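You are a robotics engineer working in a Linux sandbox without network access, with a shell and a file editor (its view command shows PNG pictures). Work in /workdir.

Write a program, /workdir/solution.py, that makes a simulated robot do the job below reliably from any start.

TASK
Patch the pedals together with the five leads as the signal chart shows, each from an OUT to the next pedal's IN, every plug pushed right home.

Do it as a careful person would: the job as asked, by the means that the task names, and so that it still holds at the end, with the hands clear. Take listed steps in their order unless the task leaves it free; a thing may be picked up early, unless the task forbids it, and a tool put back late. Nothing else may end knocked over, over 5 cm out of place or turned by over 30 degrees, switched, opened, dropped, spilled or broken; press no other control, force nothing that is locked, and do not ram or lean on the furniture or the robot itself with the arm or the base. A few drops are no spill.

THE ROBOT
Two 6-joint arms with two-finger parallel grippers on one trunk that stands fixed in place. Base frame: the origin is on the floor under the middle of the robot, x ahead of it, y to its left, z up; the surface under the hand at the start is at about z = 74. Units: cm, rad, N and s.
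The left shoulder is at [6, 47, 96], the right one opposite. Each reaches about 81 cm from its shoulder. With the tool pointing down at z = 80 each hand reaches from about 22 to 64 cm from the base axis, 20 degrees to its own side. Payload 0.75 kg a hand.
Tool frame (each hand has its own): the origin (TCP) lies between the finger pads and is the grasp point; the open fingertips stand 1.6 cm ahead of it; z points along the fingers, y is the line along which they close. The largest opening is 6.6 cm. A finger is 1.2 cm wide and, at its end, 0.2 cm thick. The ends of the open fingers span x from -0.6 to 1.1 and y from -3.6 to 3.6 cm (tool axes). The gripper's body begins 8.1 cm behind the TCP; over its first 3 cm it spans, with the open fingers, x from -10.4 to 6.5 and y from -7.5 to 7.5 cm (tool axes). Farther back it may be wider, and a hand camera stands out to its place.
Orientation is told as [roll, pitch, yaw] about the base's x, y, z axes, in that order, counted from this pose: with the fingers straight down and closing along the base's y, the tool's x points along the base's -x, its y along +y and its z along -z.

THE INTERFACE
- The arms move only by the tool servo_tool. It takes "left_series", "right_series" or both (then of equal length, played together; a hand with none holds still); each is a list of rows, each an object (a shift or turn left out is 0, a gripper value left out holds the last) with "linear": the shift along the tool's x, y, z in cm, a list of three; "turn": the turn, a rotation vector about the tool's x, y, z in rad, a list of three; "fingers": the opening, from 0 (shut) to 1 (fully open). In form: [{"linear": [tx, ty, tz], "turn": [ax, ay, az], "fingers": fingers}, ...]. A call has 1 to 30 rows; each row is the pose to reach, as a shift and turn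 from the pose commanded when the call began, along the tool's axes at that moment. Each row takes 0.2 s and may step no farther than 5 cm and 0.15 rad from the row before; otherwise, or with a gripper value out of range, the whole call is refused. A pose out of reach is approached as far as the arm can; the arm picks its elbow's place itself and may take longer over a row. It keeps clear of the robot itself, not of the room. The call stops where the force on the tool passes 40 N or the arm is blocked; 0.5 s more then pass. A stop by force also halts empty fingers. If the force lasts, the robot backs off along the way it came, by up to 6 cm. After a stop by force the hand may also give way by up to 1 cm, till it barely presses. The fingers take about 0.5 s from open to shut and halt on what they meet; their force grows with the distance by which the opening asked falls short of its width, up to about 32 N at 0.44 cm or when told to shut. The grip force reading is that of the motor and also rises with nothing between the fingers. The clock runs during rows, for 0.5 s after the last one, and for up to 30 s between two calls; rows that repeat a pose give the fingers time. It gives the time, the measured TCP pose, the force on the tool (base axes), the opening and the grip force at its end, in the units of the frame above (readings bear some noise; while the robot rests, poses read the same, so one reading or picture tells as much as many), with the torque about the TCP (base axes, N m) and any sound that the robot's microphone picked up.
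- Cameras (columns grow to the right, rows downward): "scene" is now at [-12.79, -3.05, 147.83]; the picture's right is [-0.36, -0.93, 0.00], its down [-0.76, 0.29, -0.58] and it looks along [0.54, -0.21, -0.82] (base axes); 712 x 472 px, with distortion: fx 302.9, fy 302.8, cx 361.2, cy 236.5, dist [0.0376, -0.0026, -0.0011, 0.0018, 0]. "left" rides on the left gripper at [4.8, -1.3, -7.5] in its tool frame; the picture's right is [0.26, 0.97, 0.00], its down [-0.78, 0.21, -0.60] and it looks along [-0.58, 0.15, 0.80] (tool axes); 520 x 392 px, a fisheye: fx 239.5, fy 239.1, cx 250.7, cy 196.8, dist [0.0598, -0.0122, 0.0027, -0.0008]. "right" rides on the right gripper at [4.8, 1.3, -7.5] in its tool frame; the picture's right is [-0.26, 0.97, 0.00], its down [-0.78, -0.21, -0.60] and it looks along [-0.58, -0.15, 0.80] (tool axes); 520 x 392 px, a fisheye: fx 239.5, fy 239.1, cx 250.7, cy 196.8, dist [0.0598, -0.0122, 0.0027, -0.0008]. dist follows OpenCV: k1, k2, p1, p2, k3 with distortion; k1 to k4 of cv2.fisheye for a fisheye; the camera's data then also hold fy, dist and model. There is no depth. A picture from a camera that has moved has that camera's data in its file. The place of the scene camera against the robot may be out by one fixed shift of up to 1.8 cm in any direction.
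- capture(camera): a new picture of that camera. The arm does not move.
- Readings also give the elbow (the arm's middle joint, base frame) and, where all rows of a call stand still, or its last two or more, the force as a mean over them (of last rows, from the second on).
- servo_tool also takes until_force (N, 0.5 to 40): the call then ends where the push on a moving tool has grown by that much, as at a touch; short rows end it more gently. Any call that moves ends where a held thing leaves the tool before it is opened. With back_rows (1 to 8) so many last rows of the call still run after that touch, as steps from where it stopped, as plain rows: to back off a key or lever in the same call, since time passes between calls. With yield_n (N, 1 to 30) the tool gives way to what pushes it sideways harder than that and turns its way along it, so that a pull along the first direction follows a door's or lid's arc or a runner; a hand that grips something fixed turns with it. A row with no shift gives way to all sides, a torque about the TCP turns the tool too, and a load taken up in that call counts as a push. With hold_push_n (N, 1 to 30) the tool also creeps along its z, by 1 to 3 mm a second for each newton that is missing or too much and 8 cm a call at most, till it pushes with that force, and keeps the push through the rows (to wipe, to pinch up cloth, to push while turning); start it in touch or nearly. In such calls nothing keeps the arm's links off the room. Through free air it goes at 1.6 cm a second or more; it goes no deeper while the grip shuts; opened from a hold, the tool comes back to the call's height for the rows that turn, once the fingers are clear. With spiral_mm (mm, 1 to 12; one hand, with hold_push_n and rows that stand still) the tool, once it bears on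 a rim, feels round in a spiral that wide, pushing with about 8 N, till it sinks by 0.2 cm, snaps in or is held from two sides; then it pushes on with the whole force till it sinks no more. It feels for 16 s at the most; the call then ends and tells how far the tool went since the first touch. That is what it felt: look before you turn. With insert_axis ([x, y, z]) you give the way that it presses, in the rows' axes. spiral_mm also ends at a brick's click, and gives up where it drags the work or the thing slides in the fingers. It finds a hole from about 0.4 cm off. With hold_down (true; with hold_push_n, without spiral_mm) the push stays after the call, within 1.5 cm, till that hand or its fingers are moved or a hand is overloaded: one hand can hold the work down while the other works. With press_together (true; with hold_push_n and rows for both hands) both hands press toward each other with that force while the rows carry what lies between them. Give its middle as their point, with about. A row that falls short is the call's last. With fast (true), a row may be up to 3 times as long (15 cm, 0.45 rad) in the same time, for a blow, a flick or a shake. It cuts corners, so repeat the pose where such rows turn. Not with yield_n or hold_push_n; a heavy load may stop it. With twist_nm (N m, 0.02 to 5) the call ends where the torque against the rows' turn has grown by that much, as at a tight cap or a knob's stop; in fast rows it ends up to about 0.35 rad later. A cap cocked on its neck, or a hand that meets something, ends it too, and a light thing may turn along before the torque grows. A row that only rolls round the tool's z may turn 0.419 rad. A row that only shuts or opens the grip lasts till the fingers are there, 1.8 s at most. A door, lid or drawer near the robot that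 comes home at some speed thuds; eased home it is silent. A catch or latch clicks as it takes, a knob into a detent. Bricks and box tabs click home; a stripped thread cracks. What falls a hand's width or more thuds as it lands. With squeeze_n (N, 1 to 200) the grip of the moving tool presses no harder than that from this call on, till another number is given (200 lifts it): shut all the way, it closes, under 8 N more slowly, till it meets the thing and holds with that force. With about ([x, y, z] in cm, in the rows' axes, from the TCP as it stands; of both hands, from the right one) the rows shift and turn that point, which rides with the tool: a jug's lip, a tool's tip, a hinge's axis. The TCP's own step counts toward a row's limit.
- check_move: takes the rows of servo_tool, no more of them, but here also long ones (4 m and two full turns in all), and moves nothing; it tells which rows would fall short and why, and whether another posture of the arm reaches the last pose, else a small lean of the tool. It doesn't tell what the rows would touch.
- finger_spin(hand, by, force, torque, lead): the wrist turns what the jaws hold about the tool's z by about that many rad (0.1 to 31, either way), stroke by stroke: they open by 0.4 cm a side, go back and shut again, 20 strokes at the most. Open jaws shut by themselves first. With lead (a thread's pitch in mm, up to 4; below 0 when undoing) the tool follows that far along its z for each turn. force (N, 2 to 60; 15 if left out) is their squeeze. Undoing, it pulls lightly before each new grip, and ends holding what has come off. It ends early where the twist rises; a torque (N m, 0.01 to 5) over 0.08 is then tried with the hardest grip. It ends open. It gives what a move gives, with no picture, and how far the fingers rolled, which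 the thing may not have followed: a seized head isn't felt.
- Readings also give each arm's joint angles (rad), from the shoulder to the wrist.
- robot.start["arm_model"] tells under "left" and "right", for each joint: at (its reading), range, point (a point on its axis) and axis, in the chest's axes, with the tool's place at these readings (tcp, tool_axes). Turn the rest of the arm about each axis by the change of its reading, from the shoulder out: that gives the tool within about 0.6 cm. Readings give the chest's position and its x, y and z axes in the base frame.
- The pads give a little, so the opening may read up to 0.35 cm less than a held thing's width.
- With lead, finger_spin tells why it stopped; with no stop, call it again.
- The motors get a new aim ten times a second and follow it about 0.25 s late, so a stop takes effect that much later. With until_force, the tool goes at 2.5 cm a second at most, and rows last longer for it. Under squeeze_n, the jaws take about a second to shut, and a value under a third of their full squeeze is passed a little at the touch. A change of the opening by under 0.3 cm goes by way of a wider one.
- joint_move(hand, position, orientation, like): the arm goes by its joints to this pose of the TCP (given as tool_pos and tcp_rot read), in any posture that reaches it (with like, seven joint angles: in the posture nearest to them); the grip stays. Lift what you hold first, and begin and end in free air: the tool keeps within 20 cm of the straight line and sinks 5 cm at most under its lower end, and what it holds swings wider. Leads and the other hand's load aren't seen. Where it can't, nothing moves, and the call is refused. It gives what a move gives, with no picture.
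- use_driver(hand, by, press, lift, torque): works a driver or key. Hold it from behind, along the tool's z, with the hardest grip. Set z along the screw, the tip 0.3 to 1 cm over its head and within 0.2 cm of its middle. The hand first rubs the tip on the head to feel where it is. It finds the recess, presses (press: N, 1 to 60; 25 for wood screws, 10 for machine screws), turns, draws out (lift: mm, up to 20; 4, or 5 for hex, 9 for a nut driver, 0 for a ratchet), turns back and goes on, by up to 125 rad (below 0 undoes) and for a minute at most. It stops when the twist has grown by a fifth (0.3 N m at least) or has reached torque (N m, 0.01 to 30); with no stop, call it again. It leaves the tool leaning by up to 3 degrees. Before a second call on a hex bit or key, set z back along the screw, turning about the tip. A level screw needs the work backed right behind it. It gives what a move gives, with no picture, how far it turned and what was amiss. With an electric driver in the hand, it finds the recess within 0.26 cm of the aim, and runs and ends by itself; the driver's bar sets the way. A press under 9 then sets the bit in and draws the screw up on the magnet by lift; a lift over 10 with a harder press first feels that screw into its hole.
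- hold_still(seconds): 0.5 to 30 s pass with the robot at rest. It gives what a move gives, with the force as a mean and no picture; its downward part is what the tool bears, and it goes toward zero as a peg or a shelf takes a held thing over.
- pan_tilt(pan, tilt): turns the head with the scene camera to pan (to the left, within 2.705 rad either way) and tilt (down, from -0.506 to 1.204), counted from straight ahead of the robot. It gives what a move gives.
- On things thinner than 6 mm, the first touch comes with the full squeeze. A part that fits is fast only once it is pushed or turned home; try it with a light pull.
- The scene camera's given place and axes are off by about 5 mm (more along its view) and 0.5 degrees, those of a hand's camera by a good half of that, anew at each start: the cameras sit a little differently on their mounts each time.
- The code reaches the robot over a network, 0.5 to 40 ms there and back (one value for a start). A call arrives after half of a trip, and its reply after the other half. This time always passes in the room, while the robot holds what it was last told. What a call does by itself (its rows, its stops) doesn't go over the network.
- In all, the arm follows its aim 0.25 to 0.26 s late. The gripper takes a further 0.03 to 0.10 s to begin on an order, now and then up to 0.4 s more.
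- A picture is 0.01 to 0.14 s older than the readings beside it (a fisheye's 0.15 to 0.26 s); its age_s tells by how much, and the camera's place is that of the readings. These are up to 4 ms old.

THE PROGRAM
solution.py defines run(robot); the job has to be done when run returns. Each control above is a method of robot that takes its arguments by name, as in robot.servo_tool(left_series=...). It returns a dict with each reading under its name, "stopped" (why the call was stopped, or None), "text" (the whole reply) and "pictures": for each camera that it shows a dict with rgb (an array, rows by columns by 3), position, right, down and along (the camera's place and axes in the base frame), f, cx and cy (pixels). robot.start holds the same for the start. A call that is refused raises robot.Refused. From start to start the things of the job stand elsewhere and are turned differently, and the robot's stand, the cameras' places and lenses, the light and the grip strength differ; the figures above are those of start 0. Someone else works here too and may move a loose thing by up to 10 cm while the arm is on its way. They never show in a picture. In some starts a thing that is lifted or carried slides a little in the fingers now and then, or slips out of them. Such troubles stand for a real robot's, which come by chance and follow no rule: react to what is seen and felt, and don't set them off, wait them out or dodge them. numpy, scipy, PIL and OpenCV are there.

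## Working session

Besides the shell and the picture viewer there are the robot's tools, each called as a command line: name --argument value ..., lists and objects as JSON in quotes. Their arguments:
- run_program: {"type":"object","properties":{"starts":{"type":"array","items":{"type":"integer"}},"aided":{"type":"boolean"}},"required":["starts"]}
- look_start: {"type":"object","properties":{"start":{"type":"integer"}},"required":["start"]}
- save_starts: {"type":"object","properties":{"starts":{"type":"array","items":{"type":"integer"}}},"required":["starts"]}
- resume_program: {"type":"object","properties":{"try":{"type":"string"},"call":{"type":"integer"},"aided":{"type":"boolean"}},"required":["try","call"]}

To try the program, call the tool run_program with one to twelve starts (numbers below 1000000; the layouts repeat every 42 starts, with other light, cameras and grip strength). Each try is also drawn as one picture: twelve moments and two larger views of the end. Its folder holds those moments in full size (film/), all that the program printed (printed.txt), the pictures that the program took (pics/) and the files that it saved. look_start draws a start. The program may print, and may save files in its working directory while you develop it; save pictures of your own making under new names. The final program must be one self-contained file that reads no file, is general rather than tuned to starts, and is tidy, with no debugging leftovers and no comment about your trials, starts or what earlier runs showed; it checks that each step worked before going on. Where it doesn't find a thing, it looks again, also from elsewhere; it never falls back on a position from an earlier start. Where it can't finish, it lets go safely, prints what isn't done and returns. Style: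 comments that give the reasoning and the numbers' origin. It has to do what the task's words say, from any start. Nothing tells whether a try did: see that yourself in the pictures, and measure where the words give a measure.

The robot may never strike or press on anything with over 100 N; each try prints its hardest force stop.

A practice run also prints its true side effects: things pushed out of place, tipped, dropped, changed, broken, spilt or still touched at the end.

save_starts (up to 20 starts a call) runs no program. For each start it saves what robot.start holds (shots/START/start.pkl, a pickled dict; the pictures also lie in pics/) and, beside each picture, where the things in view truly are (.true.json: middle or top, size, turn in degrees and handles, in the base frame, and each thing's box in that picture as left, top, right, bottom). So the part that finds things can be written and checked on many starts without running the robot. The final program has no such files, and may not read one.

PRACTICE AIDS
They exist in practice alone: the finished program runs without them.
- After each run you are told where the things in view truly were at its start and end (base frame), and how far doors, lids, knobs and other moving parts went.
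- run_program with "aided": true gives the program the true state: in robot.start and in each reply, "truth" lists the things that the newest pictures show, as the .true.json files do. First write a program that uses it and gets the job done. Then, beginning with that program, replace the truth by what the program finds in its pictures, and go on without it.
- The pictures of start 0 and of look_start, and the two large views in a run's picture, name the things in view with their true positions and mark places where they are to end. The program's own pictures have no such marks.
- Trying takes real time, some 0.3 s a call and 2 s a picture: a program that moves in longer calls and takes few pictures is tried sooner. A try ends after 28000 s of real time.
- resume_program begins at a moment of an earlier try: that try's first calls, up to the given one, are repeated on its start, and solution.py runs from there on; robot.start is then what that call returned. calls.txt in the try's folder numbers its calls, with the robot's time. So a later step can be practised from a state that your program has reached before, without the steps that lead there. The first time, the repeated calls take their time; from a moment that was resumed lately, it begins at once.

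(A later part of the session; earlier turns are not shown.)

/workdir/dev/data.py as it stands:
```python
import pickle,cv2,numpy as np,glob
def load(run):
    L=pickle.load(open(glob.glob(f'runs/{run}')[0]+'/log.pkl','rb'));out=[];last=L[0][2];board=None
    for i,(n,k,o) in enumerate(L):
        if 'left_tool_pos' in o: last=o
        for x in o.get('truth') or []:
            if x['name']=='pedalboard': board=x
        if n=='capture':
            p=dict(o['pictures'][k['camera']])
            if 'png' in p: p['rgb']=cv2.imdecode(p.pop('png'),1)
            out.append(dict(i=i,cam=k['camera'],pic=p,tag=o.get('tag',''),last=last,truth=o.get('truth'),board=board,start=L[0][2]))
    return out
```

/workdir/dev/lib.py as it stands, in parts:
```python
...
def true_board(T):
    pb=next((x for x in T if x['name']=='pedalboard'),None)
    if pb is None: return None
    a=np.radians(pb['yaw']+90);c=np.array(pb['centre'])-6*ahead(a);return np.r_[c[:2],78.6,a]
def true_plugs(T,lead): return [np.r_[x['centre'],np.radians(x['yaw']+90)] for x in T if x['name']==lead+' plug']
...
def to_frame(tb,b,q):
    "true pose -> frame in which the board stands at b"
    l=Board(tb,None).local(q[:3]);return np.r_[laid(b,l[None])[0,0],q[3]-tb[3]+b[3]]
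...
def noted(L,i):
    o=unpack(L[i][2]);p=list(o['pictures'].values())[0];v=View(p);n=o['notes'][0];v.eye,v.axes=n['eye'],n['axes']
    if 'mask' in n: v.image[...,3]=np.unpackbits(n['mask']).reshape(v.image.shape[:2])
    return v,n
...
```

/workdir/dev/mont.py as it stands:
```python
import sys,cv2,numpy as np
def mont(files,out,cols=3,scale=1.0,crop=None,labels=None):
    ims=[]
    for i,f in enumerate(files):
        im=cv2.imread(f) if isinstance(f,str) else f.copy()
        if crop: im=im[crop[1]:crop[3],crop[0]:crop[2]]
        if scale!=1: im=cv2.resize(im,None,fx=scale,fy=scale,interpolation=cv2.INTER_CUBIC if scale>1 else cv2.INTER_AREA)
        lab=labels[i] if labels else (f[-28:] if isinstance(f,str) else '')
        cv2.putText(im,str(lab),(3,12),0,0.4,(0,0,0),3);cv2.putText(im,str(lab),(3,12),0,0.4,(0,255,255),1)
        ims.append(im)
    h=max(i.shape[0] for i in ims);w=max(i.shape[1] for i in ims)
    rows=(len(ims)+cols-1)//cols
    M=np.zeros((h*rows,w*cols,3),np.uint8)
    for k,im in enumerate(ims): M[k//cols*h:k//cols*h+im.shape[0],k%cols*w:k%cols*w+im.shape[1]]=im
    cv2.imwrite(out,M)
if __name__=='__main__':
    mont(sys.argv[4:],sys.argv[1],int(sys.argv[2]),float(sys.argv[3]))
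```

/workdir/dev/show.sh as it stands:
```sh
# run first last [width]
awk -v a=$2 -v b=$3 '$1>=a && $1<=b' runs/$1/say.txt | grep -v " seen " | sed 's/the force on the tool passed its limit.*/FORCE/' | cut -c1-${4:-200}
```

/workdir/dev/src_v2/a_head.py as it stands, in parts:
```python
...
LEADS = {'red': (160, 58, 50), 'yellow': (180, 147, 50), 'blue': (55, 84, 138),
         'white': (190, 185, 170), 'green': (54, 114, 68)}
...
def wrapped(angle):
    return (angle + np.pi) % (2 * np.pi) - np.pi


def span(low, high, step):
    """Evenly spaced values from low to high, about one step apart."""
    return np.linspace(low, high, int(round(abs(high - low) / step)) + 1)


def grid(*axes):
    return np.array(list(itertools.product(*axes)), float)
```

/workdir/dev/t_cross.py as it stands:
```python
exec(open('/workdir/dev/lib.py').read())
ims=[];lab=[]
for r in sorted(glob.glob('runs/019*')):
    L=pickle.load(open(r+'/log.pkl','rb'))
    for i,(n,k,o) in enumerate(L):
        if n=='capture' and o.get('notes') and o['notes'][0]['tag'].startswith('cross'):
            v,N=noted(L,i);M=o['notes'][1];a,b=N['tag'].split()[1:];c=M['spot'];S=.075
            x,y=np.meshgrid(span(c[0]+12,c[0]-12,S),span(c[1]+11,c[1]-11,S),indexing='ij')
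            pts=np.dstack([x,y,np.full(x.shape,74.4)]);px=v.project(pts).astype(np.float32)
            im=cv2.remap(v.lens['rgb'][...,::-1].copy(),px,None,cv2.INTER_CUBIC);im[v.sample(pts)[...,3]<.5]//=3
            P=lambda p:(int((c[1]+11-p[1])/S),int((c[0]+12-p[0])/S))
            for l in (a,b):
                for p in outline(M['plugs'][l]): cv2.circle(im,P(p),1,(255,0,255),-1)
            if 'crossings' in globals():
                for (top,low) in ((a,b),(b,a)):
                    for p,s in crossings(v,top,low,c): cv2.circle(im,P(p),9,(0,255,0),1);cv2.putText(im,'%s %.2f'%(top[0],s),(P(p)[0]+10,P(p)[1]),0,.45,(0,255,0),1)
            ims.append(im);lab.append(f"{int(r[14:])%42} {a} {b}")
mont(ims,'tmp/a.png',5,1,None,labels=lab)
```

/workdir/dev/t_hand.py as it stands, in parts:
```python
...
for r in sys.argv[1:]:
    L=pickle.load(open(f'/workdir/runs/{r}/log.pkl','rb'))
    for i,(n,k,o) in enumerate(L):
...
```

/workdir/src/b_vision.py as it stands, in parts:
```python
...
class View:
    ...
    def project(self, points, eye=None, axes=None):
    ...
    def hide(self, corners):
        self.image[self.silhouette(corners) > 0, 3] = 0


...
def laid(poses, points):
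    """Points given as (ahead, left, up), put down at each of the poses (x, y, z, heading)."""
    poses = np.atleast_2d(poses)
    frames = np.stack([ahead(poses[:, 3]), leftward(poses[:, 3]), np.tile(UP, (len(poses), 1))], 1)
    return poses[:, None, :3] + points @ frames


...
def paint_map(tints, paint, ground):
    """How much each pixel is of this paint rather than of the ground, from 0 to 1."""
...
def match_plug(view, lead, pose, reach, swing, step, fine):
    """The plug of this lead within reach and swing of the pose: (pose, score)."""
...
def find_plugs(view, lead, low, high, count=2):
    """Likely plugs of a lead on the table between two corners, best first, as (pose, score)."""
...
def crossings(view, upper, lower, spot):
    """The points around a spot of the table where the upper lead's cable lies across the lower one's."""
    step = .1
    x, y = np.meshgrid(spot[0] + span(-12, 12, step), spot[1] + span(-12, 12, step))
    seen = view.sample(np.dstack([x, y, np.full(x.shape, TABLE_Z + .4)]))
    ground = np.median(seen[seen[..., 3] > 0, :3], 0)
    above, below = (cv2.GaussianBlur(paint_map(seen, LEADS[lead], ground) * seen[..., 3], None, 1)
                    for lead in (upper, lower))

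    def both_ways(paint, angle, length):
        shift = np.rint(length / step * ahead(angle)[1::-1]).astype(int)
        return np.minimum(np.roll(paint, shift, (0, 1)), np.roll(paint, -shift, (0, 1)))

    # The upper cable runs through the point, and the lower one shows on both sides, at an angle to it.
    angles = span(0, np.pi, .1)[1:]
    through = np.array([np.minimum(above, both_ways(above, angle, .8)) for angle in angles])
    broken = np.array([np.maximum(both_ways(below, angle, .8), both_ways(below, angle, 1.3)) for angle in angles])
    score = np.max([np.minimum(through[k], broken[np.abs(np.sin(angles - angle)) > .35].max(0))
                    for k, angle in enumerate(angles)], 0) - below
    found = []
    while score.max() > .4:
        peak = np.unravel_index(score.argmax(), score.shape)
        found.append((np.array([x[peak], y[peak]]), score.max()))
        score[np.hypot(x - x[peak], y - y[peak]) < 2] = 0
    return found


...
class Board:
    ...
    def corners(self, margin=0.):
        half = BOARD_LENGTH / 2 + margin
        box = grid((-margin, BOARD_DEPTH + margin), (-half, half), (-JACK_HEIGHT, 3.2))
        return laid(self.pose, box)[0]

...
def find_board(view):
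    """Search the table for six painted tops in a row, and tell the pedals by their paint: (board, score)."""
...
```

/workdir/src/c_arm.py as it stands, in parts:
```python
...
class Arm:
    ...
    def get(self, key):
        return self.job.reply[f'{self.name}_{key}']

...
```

View /workdir/tmp/a.png

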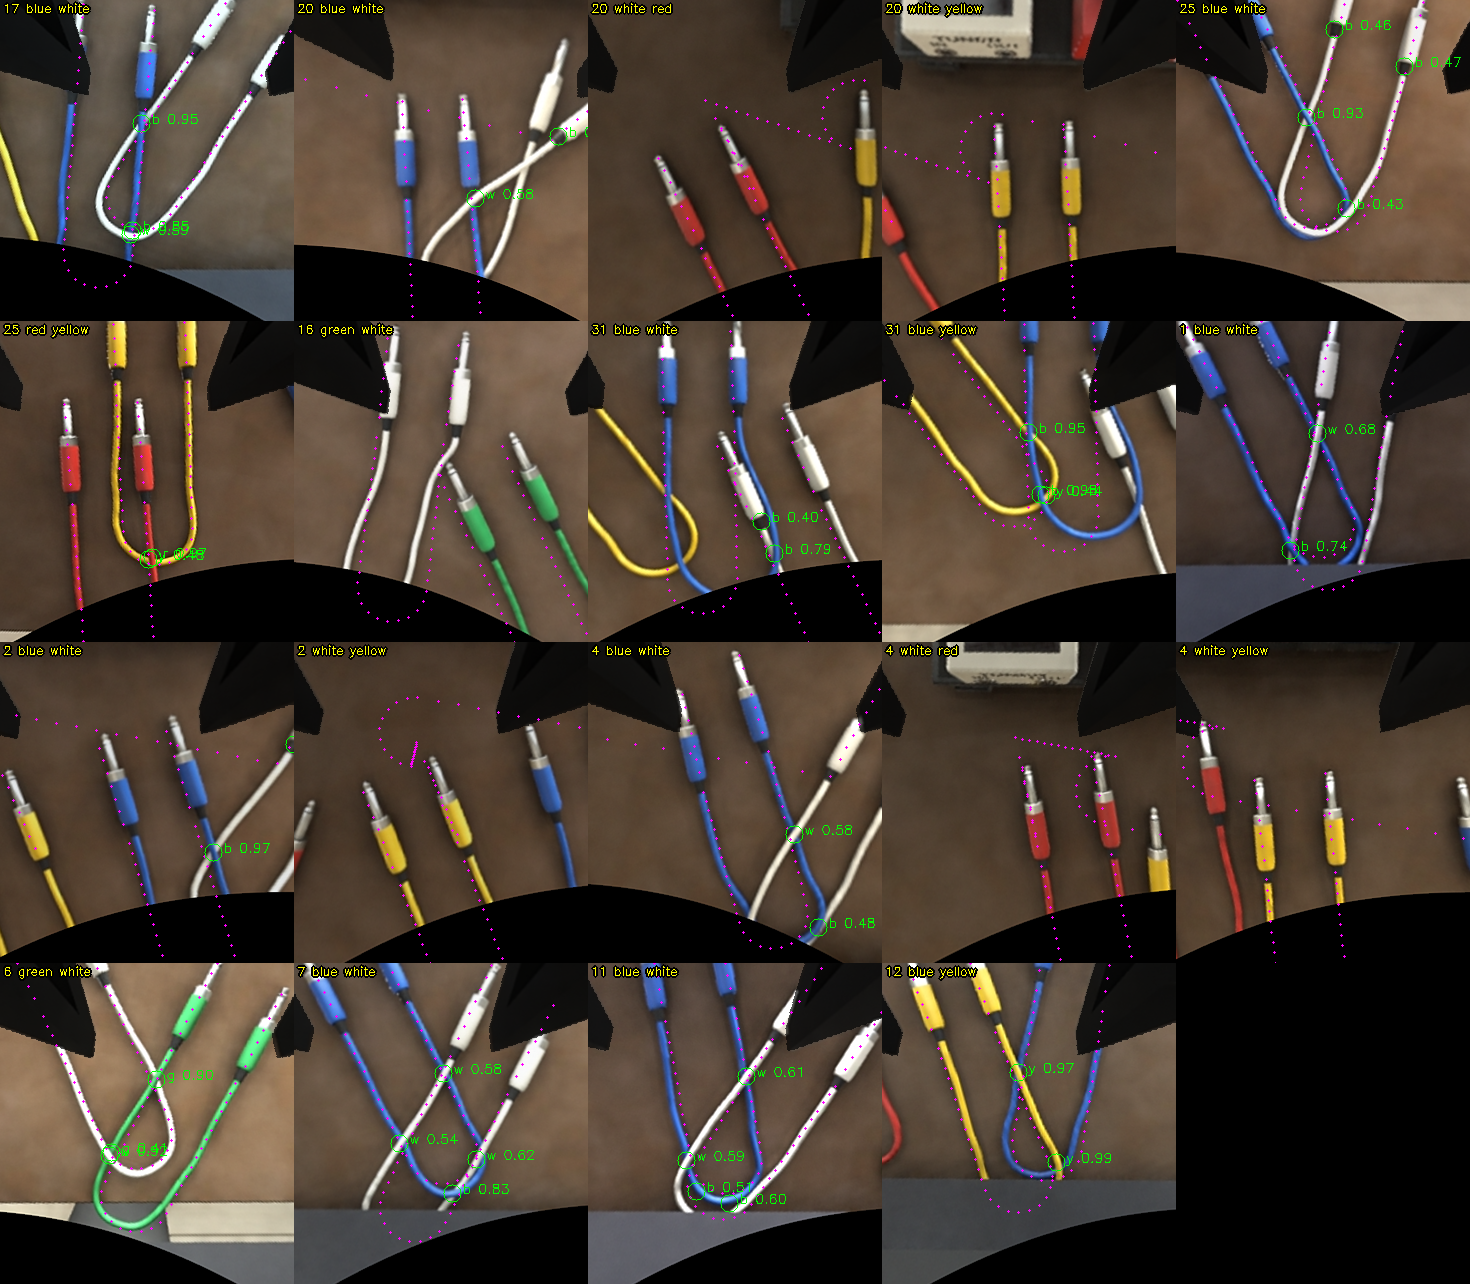

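```bash
cd /workdir && python3 - <<'E'
def sub(f,a,b):
    s=open(f).read();assert s.count(a)==1,(f,a,s.count(a));open(f,'w').write(s.replace(a,b))
f='src/b_vision.py'
sub(f,"""    above, below = (cv2.GaussianBlur(paint_map(seen, LEADS[lead], ground) * seen[..., 3], None, 1)
                    for lead in (upper, lower))
""","""    lit = seen[..., 3] * (seen[..., 2] > ground[2] - .05)  # black rubber has a bluish tint
    owner = np.argmax([np.full(x.shape, .5)] + [paint_map(seen, LEADS[lead], ground) * lit for lead in (upper, lower)], 0)
    above, below = (cv2.GaussianBlur(np.float32(owner == k), None, 1.2) for k in (1, 2))
""")
E
python3 dev/t_cross.py; cat > dev/t_white.py <<'E'
exec(open('/workdir/dev/lib.py').read())
ims=[]
for r,i in (('019_start86',28),('019_start88',33),('019_start146',28)):
    L=pickle.load(open(f'runs/{r}/log.pkl','rb'));v,N=noted(L,i)
    b,_=find_board(v);v.hide(b.corners(.3));v.hide(grid((0,18),(-70,70),[83]))
    for p,s in find_plugs(v,'white',(17,-58),(62,58)): print(r,p,round(s,2))
    x,y=np.meshgrid(span(52,18,.1),span(10,-30,.1),indexing='ij');pts=np.dstack([x,y,np.full(x.shape,74.65)])
    ims.append(cv2.remap(v.lens['rgb'][...,::-1].copy(),v.project(pts).astype(np.float32),None,cv2.INTER_CUBIC))
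mont(ims,'tmp/b.png',3)
E
python3 dev/t_white.py
```

```text
019_start86 [43.89 -5.97 74.65 -0.61] 0.87
019_start86 [38.81  9.2  74.65  0.3 ] 0.66
019_start86 [40.11  4.18 74.65  0.31] 0.65
019_start86 [ 61.51 -54.53  74.65   3.12] 0.63
019_start86 [ 63.23 -54.76  74.65   0.22] 0.59
019_start86 [38.34  9.   74.65 -2.81] 0.56
019_start86 [39.41  3.9  74.65 -2.78] 0.55
019_start86 [33.75 27.32 74.65  2.62] 0.55
019_start86 [35.58 32.25 74.65  2.63] 0.55
019_start86 [37.37 31.21 74.65 -0.52] 0.43
019_start88 [ 32.97 -16.06  74.65  -0.51] 0.89
019_start88 [36.01 21.21 74.65 -2.94] 0.66
019_start88 [36.76 15.96 74.65 -2.95] 0.65
019_start88 [35.54 -7.87 74.65  0.3 ] 0.65
019_start88 [33.13  6.73 74.65 -3.04] 0.62
019_start88 [36.91 15.97 74.65  0.2 ] 0.62
019_start88 [32.76 11.98 74.65 -3.03] 0.61
019_start88 [37.16 21.42 74.65  0.18] 0.56
019_start88 [33.59  6.77 74.65  0.09] 0.56
019_start88 [35.09 -8.1  74.65 -2.8 ] 0.51
019_start88 [34.37 12.17 74.65  0.11] 0.49
019_start146 [ 44.06 -12.05  74.65  -0.9 ] 0.85
019_start146 [43.73 33.43 74.65 -2.65] 0.64
019_start146 [41.5  38.13 74.65 -2.65] 0.64
019_start146 [41.47  2.56 74.65  0.04] 0.61
019_start146 [45.99 19.06 74.65  0.05] 0.61
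019_start146 [45.85 24.28 74.65  3.19] 0.61
019_start146 [45.95 19.05 74.65  3.2 ] 0.6
019_start146 [45.84 24.21 74.65  0.02] 0.59
019_start146 [43.94 33.57 74.65  0.48] 0.56
019_start146 [42.47 38.64 74.65  0.49] 0.54
019_start146 [40.3   2.52 74.65 -3.09] 0.48
```

View /workdir/tmp/a.png

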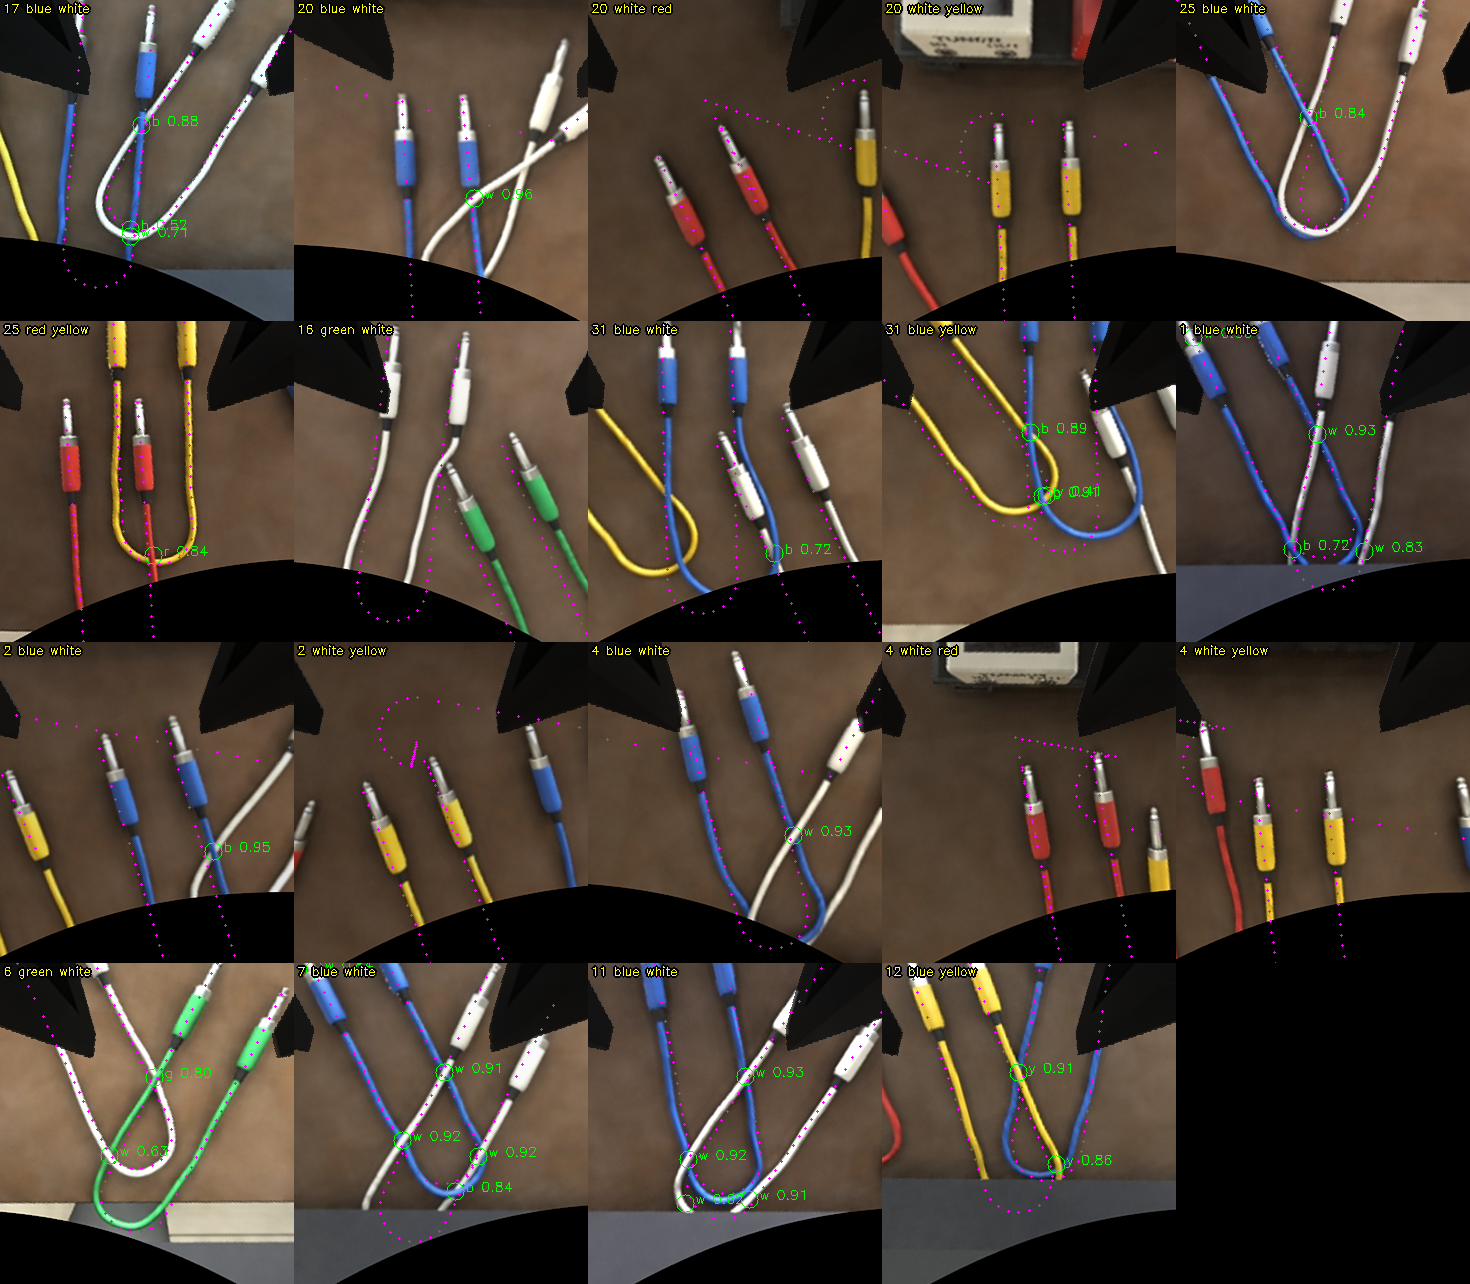

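View /workdir/tmp/b.png

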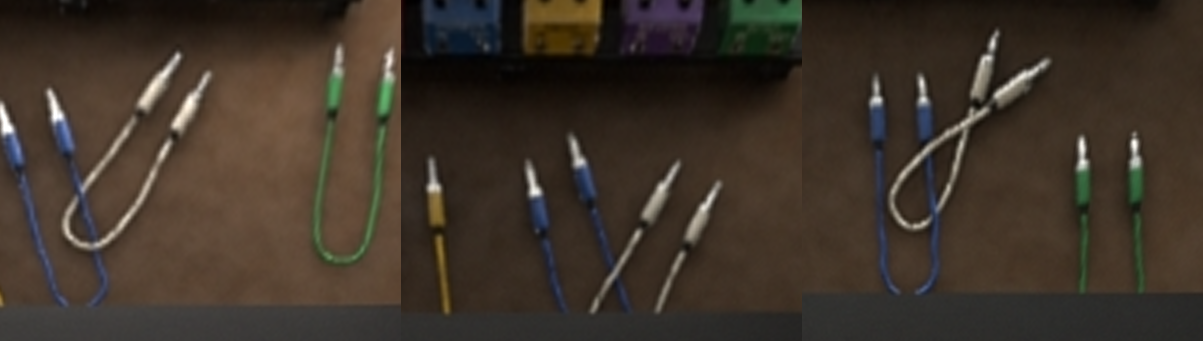

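```bash
cd /workdir && grep -h "hover\| low " runs/017_start1{09,11,20,21}/say.txt | sed 's/.*\] //' | awk '{printf "%s ",$1}'; echo; sh dev/show.sh 017_start128 226 262 150 | grep -v " to \["; grep " seen blue" runs/017_start128/say.txt | awk '$1>226 && $1<300'; python3 - <<'E'
exec(open('/workdir/dev/lib.py').read())
L=pickle.load(open('runs/017_start128/log.pkl','rb'));ims=[];lab=[]
for i in range(226,330):
    if L[i][0]=='capture' and L[i][1]['camera']!='scene' and len(ims)<9:
        v,N=noted(L,i);im=v.lens['rgb'][...,::-1].copy();T=L[i][2]['truth']
        tb=next(true_board(o.get('truth') or []) for n,k,o in L[i::-1] if true_board(o.get('truth') or []) is not None)
        for p in true_plugs(T,'blue'):
            if p[2]<77:
                p[3]=wrapped(2*p[3])/2;q=to_frame(tb,N['board'],p);print(i,N['tag'],q,[x.get('tilt') for x in T if x['name']=='blue plug'],match_plug(v,'blue',q,.8,.15,.3,.12))
                for u in v.project(laid(q,np.array([[-3.5,0,0],[0,0,0],[3.5,0,0]]))[0]): cv2.circle(im,tuple(map(int,u)),3,(255,0,255),1)
        ims.append(im);lab.append(f"{i} {N['tag']}")
mont(ims,'tmp/a.png',3,1,None,lab)
E
```

```text
0.84 0.67 0.64 0.65 0.86 0.85 0.78 0.77 0.86 0.8 0.89 0.88 0.84 0.82 0.83 0.81 0.88 0.83 0.73 0.71 0.84 0.78 0.79 0.8 0.85 0.81 0.78 0.74 0.88 0.87 0.86 0.85 0.81 0.75 0.83 0.8 0.84 0.74 0.8 0.75 0.89 0.88 0.8 0.82 0.88 0.83 0.83 0.78 0.91 0.89 0.87 0.86 0.85 0.82 0.77 0.8 0.89 0.87 0.76 0.76 0.88 0.78 0.81 0.79 0.9 0.88 0.85 0.85 0.81 0.65 0.77 0.68 0.84 0.85 0.84 0.84 0.82 0.81 0.88 0.86 0.83 0.82 
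227 board 0.95 [-0.    0.02  0.   -0.  ] [(57.2, 0.3, 78.5, -1.0, 0)]
227 choose [(3.4, 'left', array([ 25.,   0., -20.]))]
229   hover [43.21 -4.39 74.65 -0.87] 0.43
230 TROUBLE the blue plug is not where it seemed to be
232 board 0.95 [-0.    0.02  0.   -0.  ] [(57.2, 0.3, 78.5, -1.0, 0)]
232 choose [(14.5, 'left', array([  4.,   0., -30.]))]
232 choose [(5.1, 'left', array([-3.,  9.]))]
232 choose [(1.8, 'right', array([25., 20.]))]
234   hover [46.22 11.14 74.65 -3.28] 0.46
235 TROUBLE the blue plug is not where it seemed to be
238 board 0.95 [-0.    0.02  0.   -0.  ] [(57.2, 0.3, 78.5, -1.0, 0)]
240 SEARCH 7.0 0.0 ['blue']
241 choose [(3.6, 'left', array([ 25.,   0., -20.]))]
243   hover [41.62 -0.27 74.65 -1.85] 0.59
247   low [41.32  3.33 74.65 -2.12] 0.57 grip -1.5 2.5 0.0
250   touch 1.49 usual 0.38
252 TROUBLE the fingers shut to 0.0 cm on the blue plug
255 board 0.95 [-0.    0.02  0.   -0.  ] [(57.2, 0.3, 78.5, -1.0, 0)]
255 choose [(3.8, 'left', array([ 18.,   0., -30.]))]
257   hover [40.83  3.37 74.65 -1.99] 0.51
262 TROUBLE the blue plug moved as the fingers came near
227   seen blue [43.76 -2.24 74.65 -0.82] 0.61
232   seen blue [46.47  9.86 74.65 -2.94] 0.57
240   seen blue [42.15  0.46 74.65 -1.81] 0.58
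255   seen blue [42.43  3.6  74.65 -2.3 ] 0.58
265   seen blue [44.41  2.3  74.65 -0.99] 0.57
272   seen blue [50.95  9.88 74.65  0.08] 0.68
288   seen blue [50.67 10.2  74.65  0.13] 0.71
298   seen blue [50.7  10.09 74.65  0.09] 0.75
229 hover blue [48.73 10.9  75.8  -1.17] [61, 90] (array([47.18,  8.98, 75.8 , -1.44]), 0.493665874004364)
234 hover blue [48.74 10.91 75.8  -1.17] [61, 90] (array([46.94,  8.51, 75.8 , -1.68]), 0.4686364233493805)
240 search [48.73 10.9  75.8  -1.17] [61, 90] (array([47.81,  9.95, 75.8 , -1.65]), 0.33017149567604065)
243 hover blue [48.73 10.9  75.8  -1.17] [61, 90] (array([49.63,  9.  , 75.8 , -1.17]), 0.07843711972236633)
247 low blue [49.36  9.01 75.5  -1.26] [67, 91] (array([49.96,  7.01, 75.5 , -1.11]), 0.15530729293823242)
257 hover blue [49.06  9.51 75.7  -1.35] [63, 90] (array([48.48,  8.41, 75.7 , -1.24]), 0.06391751021146774)
261 low blue [50.16  9.42 75.4  -1.54] [70, 90] (array([48.59,  6.65, 75.4 , -1.96]), 0.5638152956962585)
267 hover blue [49.25  9.41 75.7  -1.42] [64, 90] (array([48.45,  7.91, 75.7 , -0.91]), 0.34047770500183105)
272 search [49.26  9.41 75.7  -1.42] [64, 90] (array([52.26, 11.41, 75.7 , -0.85]), 0.5780401229858398)
```

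```bash
cd /workdir && ls && ls src dev runs | head -120 && wc -l src/*.py && cat dev/build.sh && cat src/a_head.py
```

```text
dev
pics
runs
shots
solution.py
src
start0
tmp
dev:
a.py
a1.py
a2.py
base.py
build.sh
cal.py
cal2.py
cam.py
col.py
data.py
e0.py
e1.py
e2.py
e3.py
harness.py
lag.py
lag2.py
lag3.py
land.py
lib.py
mont.py
motion.py
ov.py
scenes.py
scenes2.py
show.sh
src_v1
src_v2
stat.py
sum.py
t_cross.py
t_hand.py
t_plan.py
t_white.py

runs:
002_start1
005_start0
006_start0
007_start0
007_start13
007_start35
007_start8
008_start0
009_start0
009_start42
009_start84
010_start84
011_start0
011_start35
012_start0
012_start35
013_start0
014_start100
014_start101
014_start102
014_start103
014_start104
014_start105
014_start106
014_start107
015_start108
015_start109
016_start108
016_start110
017_start109
017_start111
017_start120
017_start121
017_start124
017_start128
018_start43
018_start44
018_start48
018_start49
018_start59
018_start62
018_start67
018_start75
018_start81
018_start82
019_start143
019_start146
019_start151
019_start58
019_start73
019_start85
019_start86
019_start88
019_start90
019_start91
019_start95
019_start96

src:
a_head.py
b_vision.py
c_arm.py
d_plan.py
e_job.py
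   77 src/a_head.py
  493 src/b_vision.py
  250 src/c_arm.py
  113 src/d_plan.py
  560 src/e_job.py
 1493 total
cd /workdir; cat src/*.py $1 dev/harness.py > solution.py; python3 -c "import ast;ast.parse(open(\"solution.py\").read())"
"""Patch six pedals together with five leads, in the order that the signal chart shows.

The head camera reads the chart and finds the board and the plugs. Each arm is then calibrated on the
jacks, since its true pose is some degrees off its readings. Plug by plug: grip the barrel where it
lies (the table sets it level), line it up with the jack in the hand's camera, push till it snaps home,
let go and check it. Units are cm, rad and N; names that end in _deg are degrees.
"""
import contextlib
import functools
import itertools

import cv2
import numpy as np
from scipy.optimize import least_squares, linear_sum_assignment
from scipy.spatial.transform import Rotation

UP = np.array([0., 0., 1.])
TABLE_Z = 74.
FULL_OPENING = 6.6

# The plug, along its axis from its middle: 7 long, of which 3 go into the jack.
PLUG_RADIUS = .65
TIP = 3.5
HOME_DEPTH = 3.
GRIP = -1.5  # on the barrel, with the fingers clear of the pedal when the plug is home

# The board: six pedals in a row, with IN on the left and OUT on the right of the face toward the robot.
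PEDAL_PITCH = 9.2
JACK_SIDE = 1.8
JACK_HEIGHT = 4.6
BOARD_DEPTH = 11.8
BOARD_LENGTH = 57.

# Paints in middling light. Only their ratios count, so that exposure and colour cast drop out.
WOOD, METAL, RUBBER = (77, 61, 47), (205, 200, 190), (36, 34, 32)
LEADS = {'red': (160, 58, 50), 'yellow': (180, 147, 50), 'blue': (55, 84, 138),
         'white': (190, 185, 170), 'green': (54, 114, 68)}
PEDALS = {'TUNER': (125, 120, 102), 'FUZZ': (122, 34, 26), 'CHORUS': (31, 59, 94),
          'DRIVE': (132, 95, 12), 'REVERB': (66, 44, 80), 'ECHO': (34, 72, 40)}
RING, HOLE = (88, 79, 69), (26, 24, 20)


class Trouble(Exception):
    """A step did not work; the text tells what was seen or felt."""


# ---------------------------------------------------------------- geometry

def turned(vector):
    return cv2.Rodrigues(np.asarray(vector, float))[0]


def turn_of(matrix):
    return Rotation.from_matrix(matrix).as_rotvec()


def ahead(heading):
    """The level unit vector at this heading (or one for each of several headings)."""
    return np.stack([np.cos(heading), np.sin(heading), 0 * np.asarray(heading)], -1)


def leftward(heading):
    return ahead(np.asarray(heading) + np.pi / 2)


def wrapped(angle):
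    return (angle + np.pi) % (2 * np.pi) - np.pi


def span(low, high, step):
    """Evenly spaced values from low to high, about one step apart."""
    return np.linspace(low, high, int(round(abs(high - low) / step)) + 1)


def grid(*axes):
    return np.array(list(itertools.product(*axes)), float)
```

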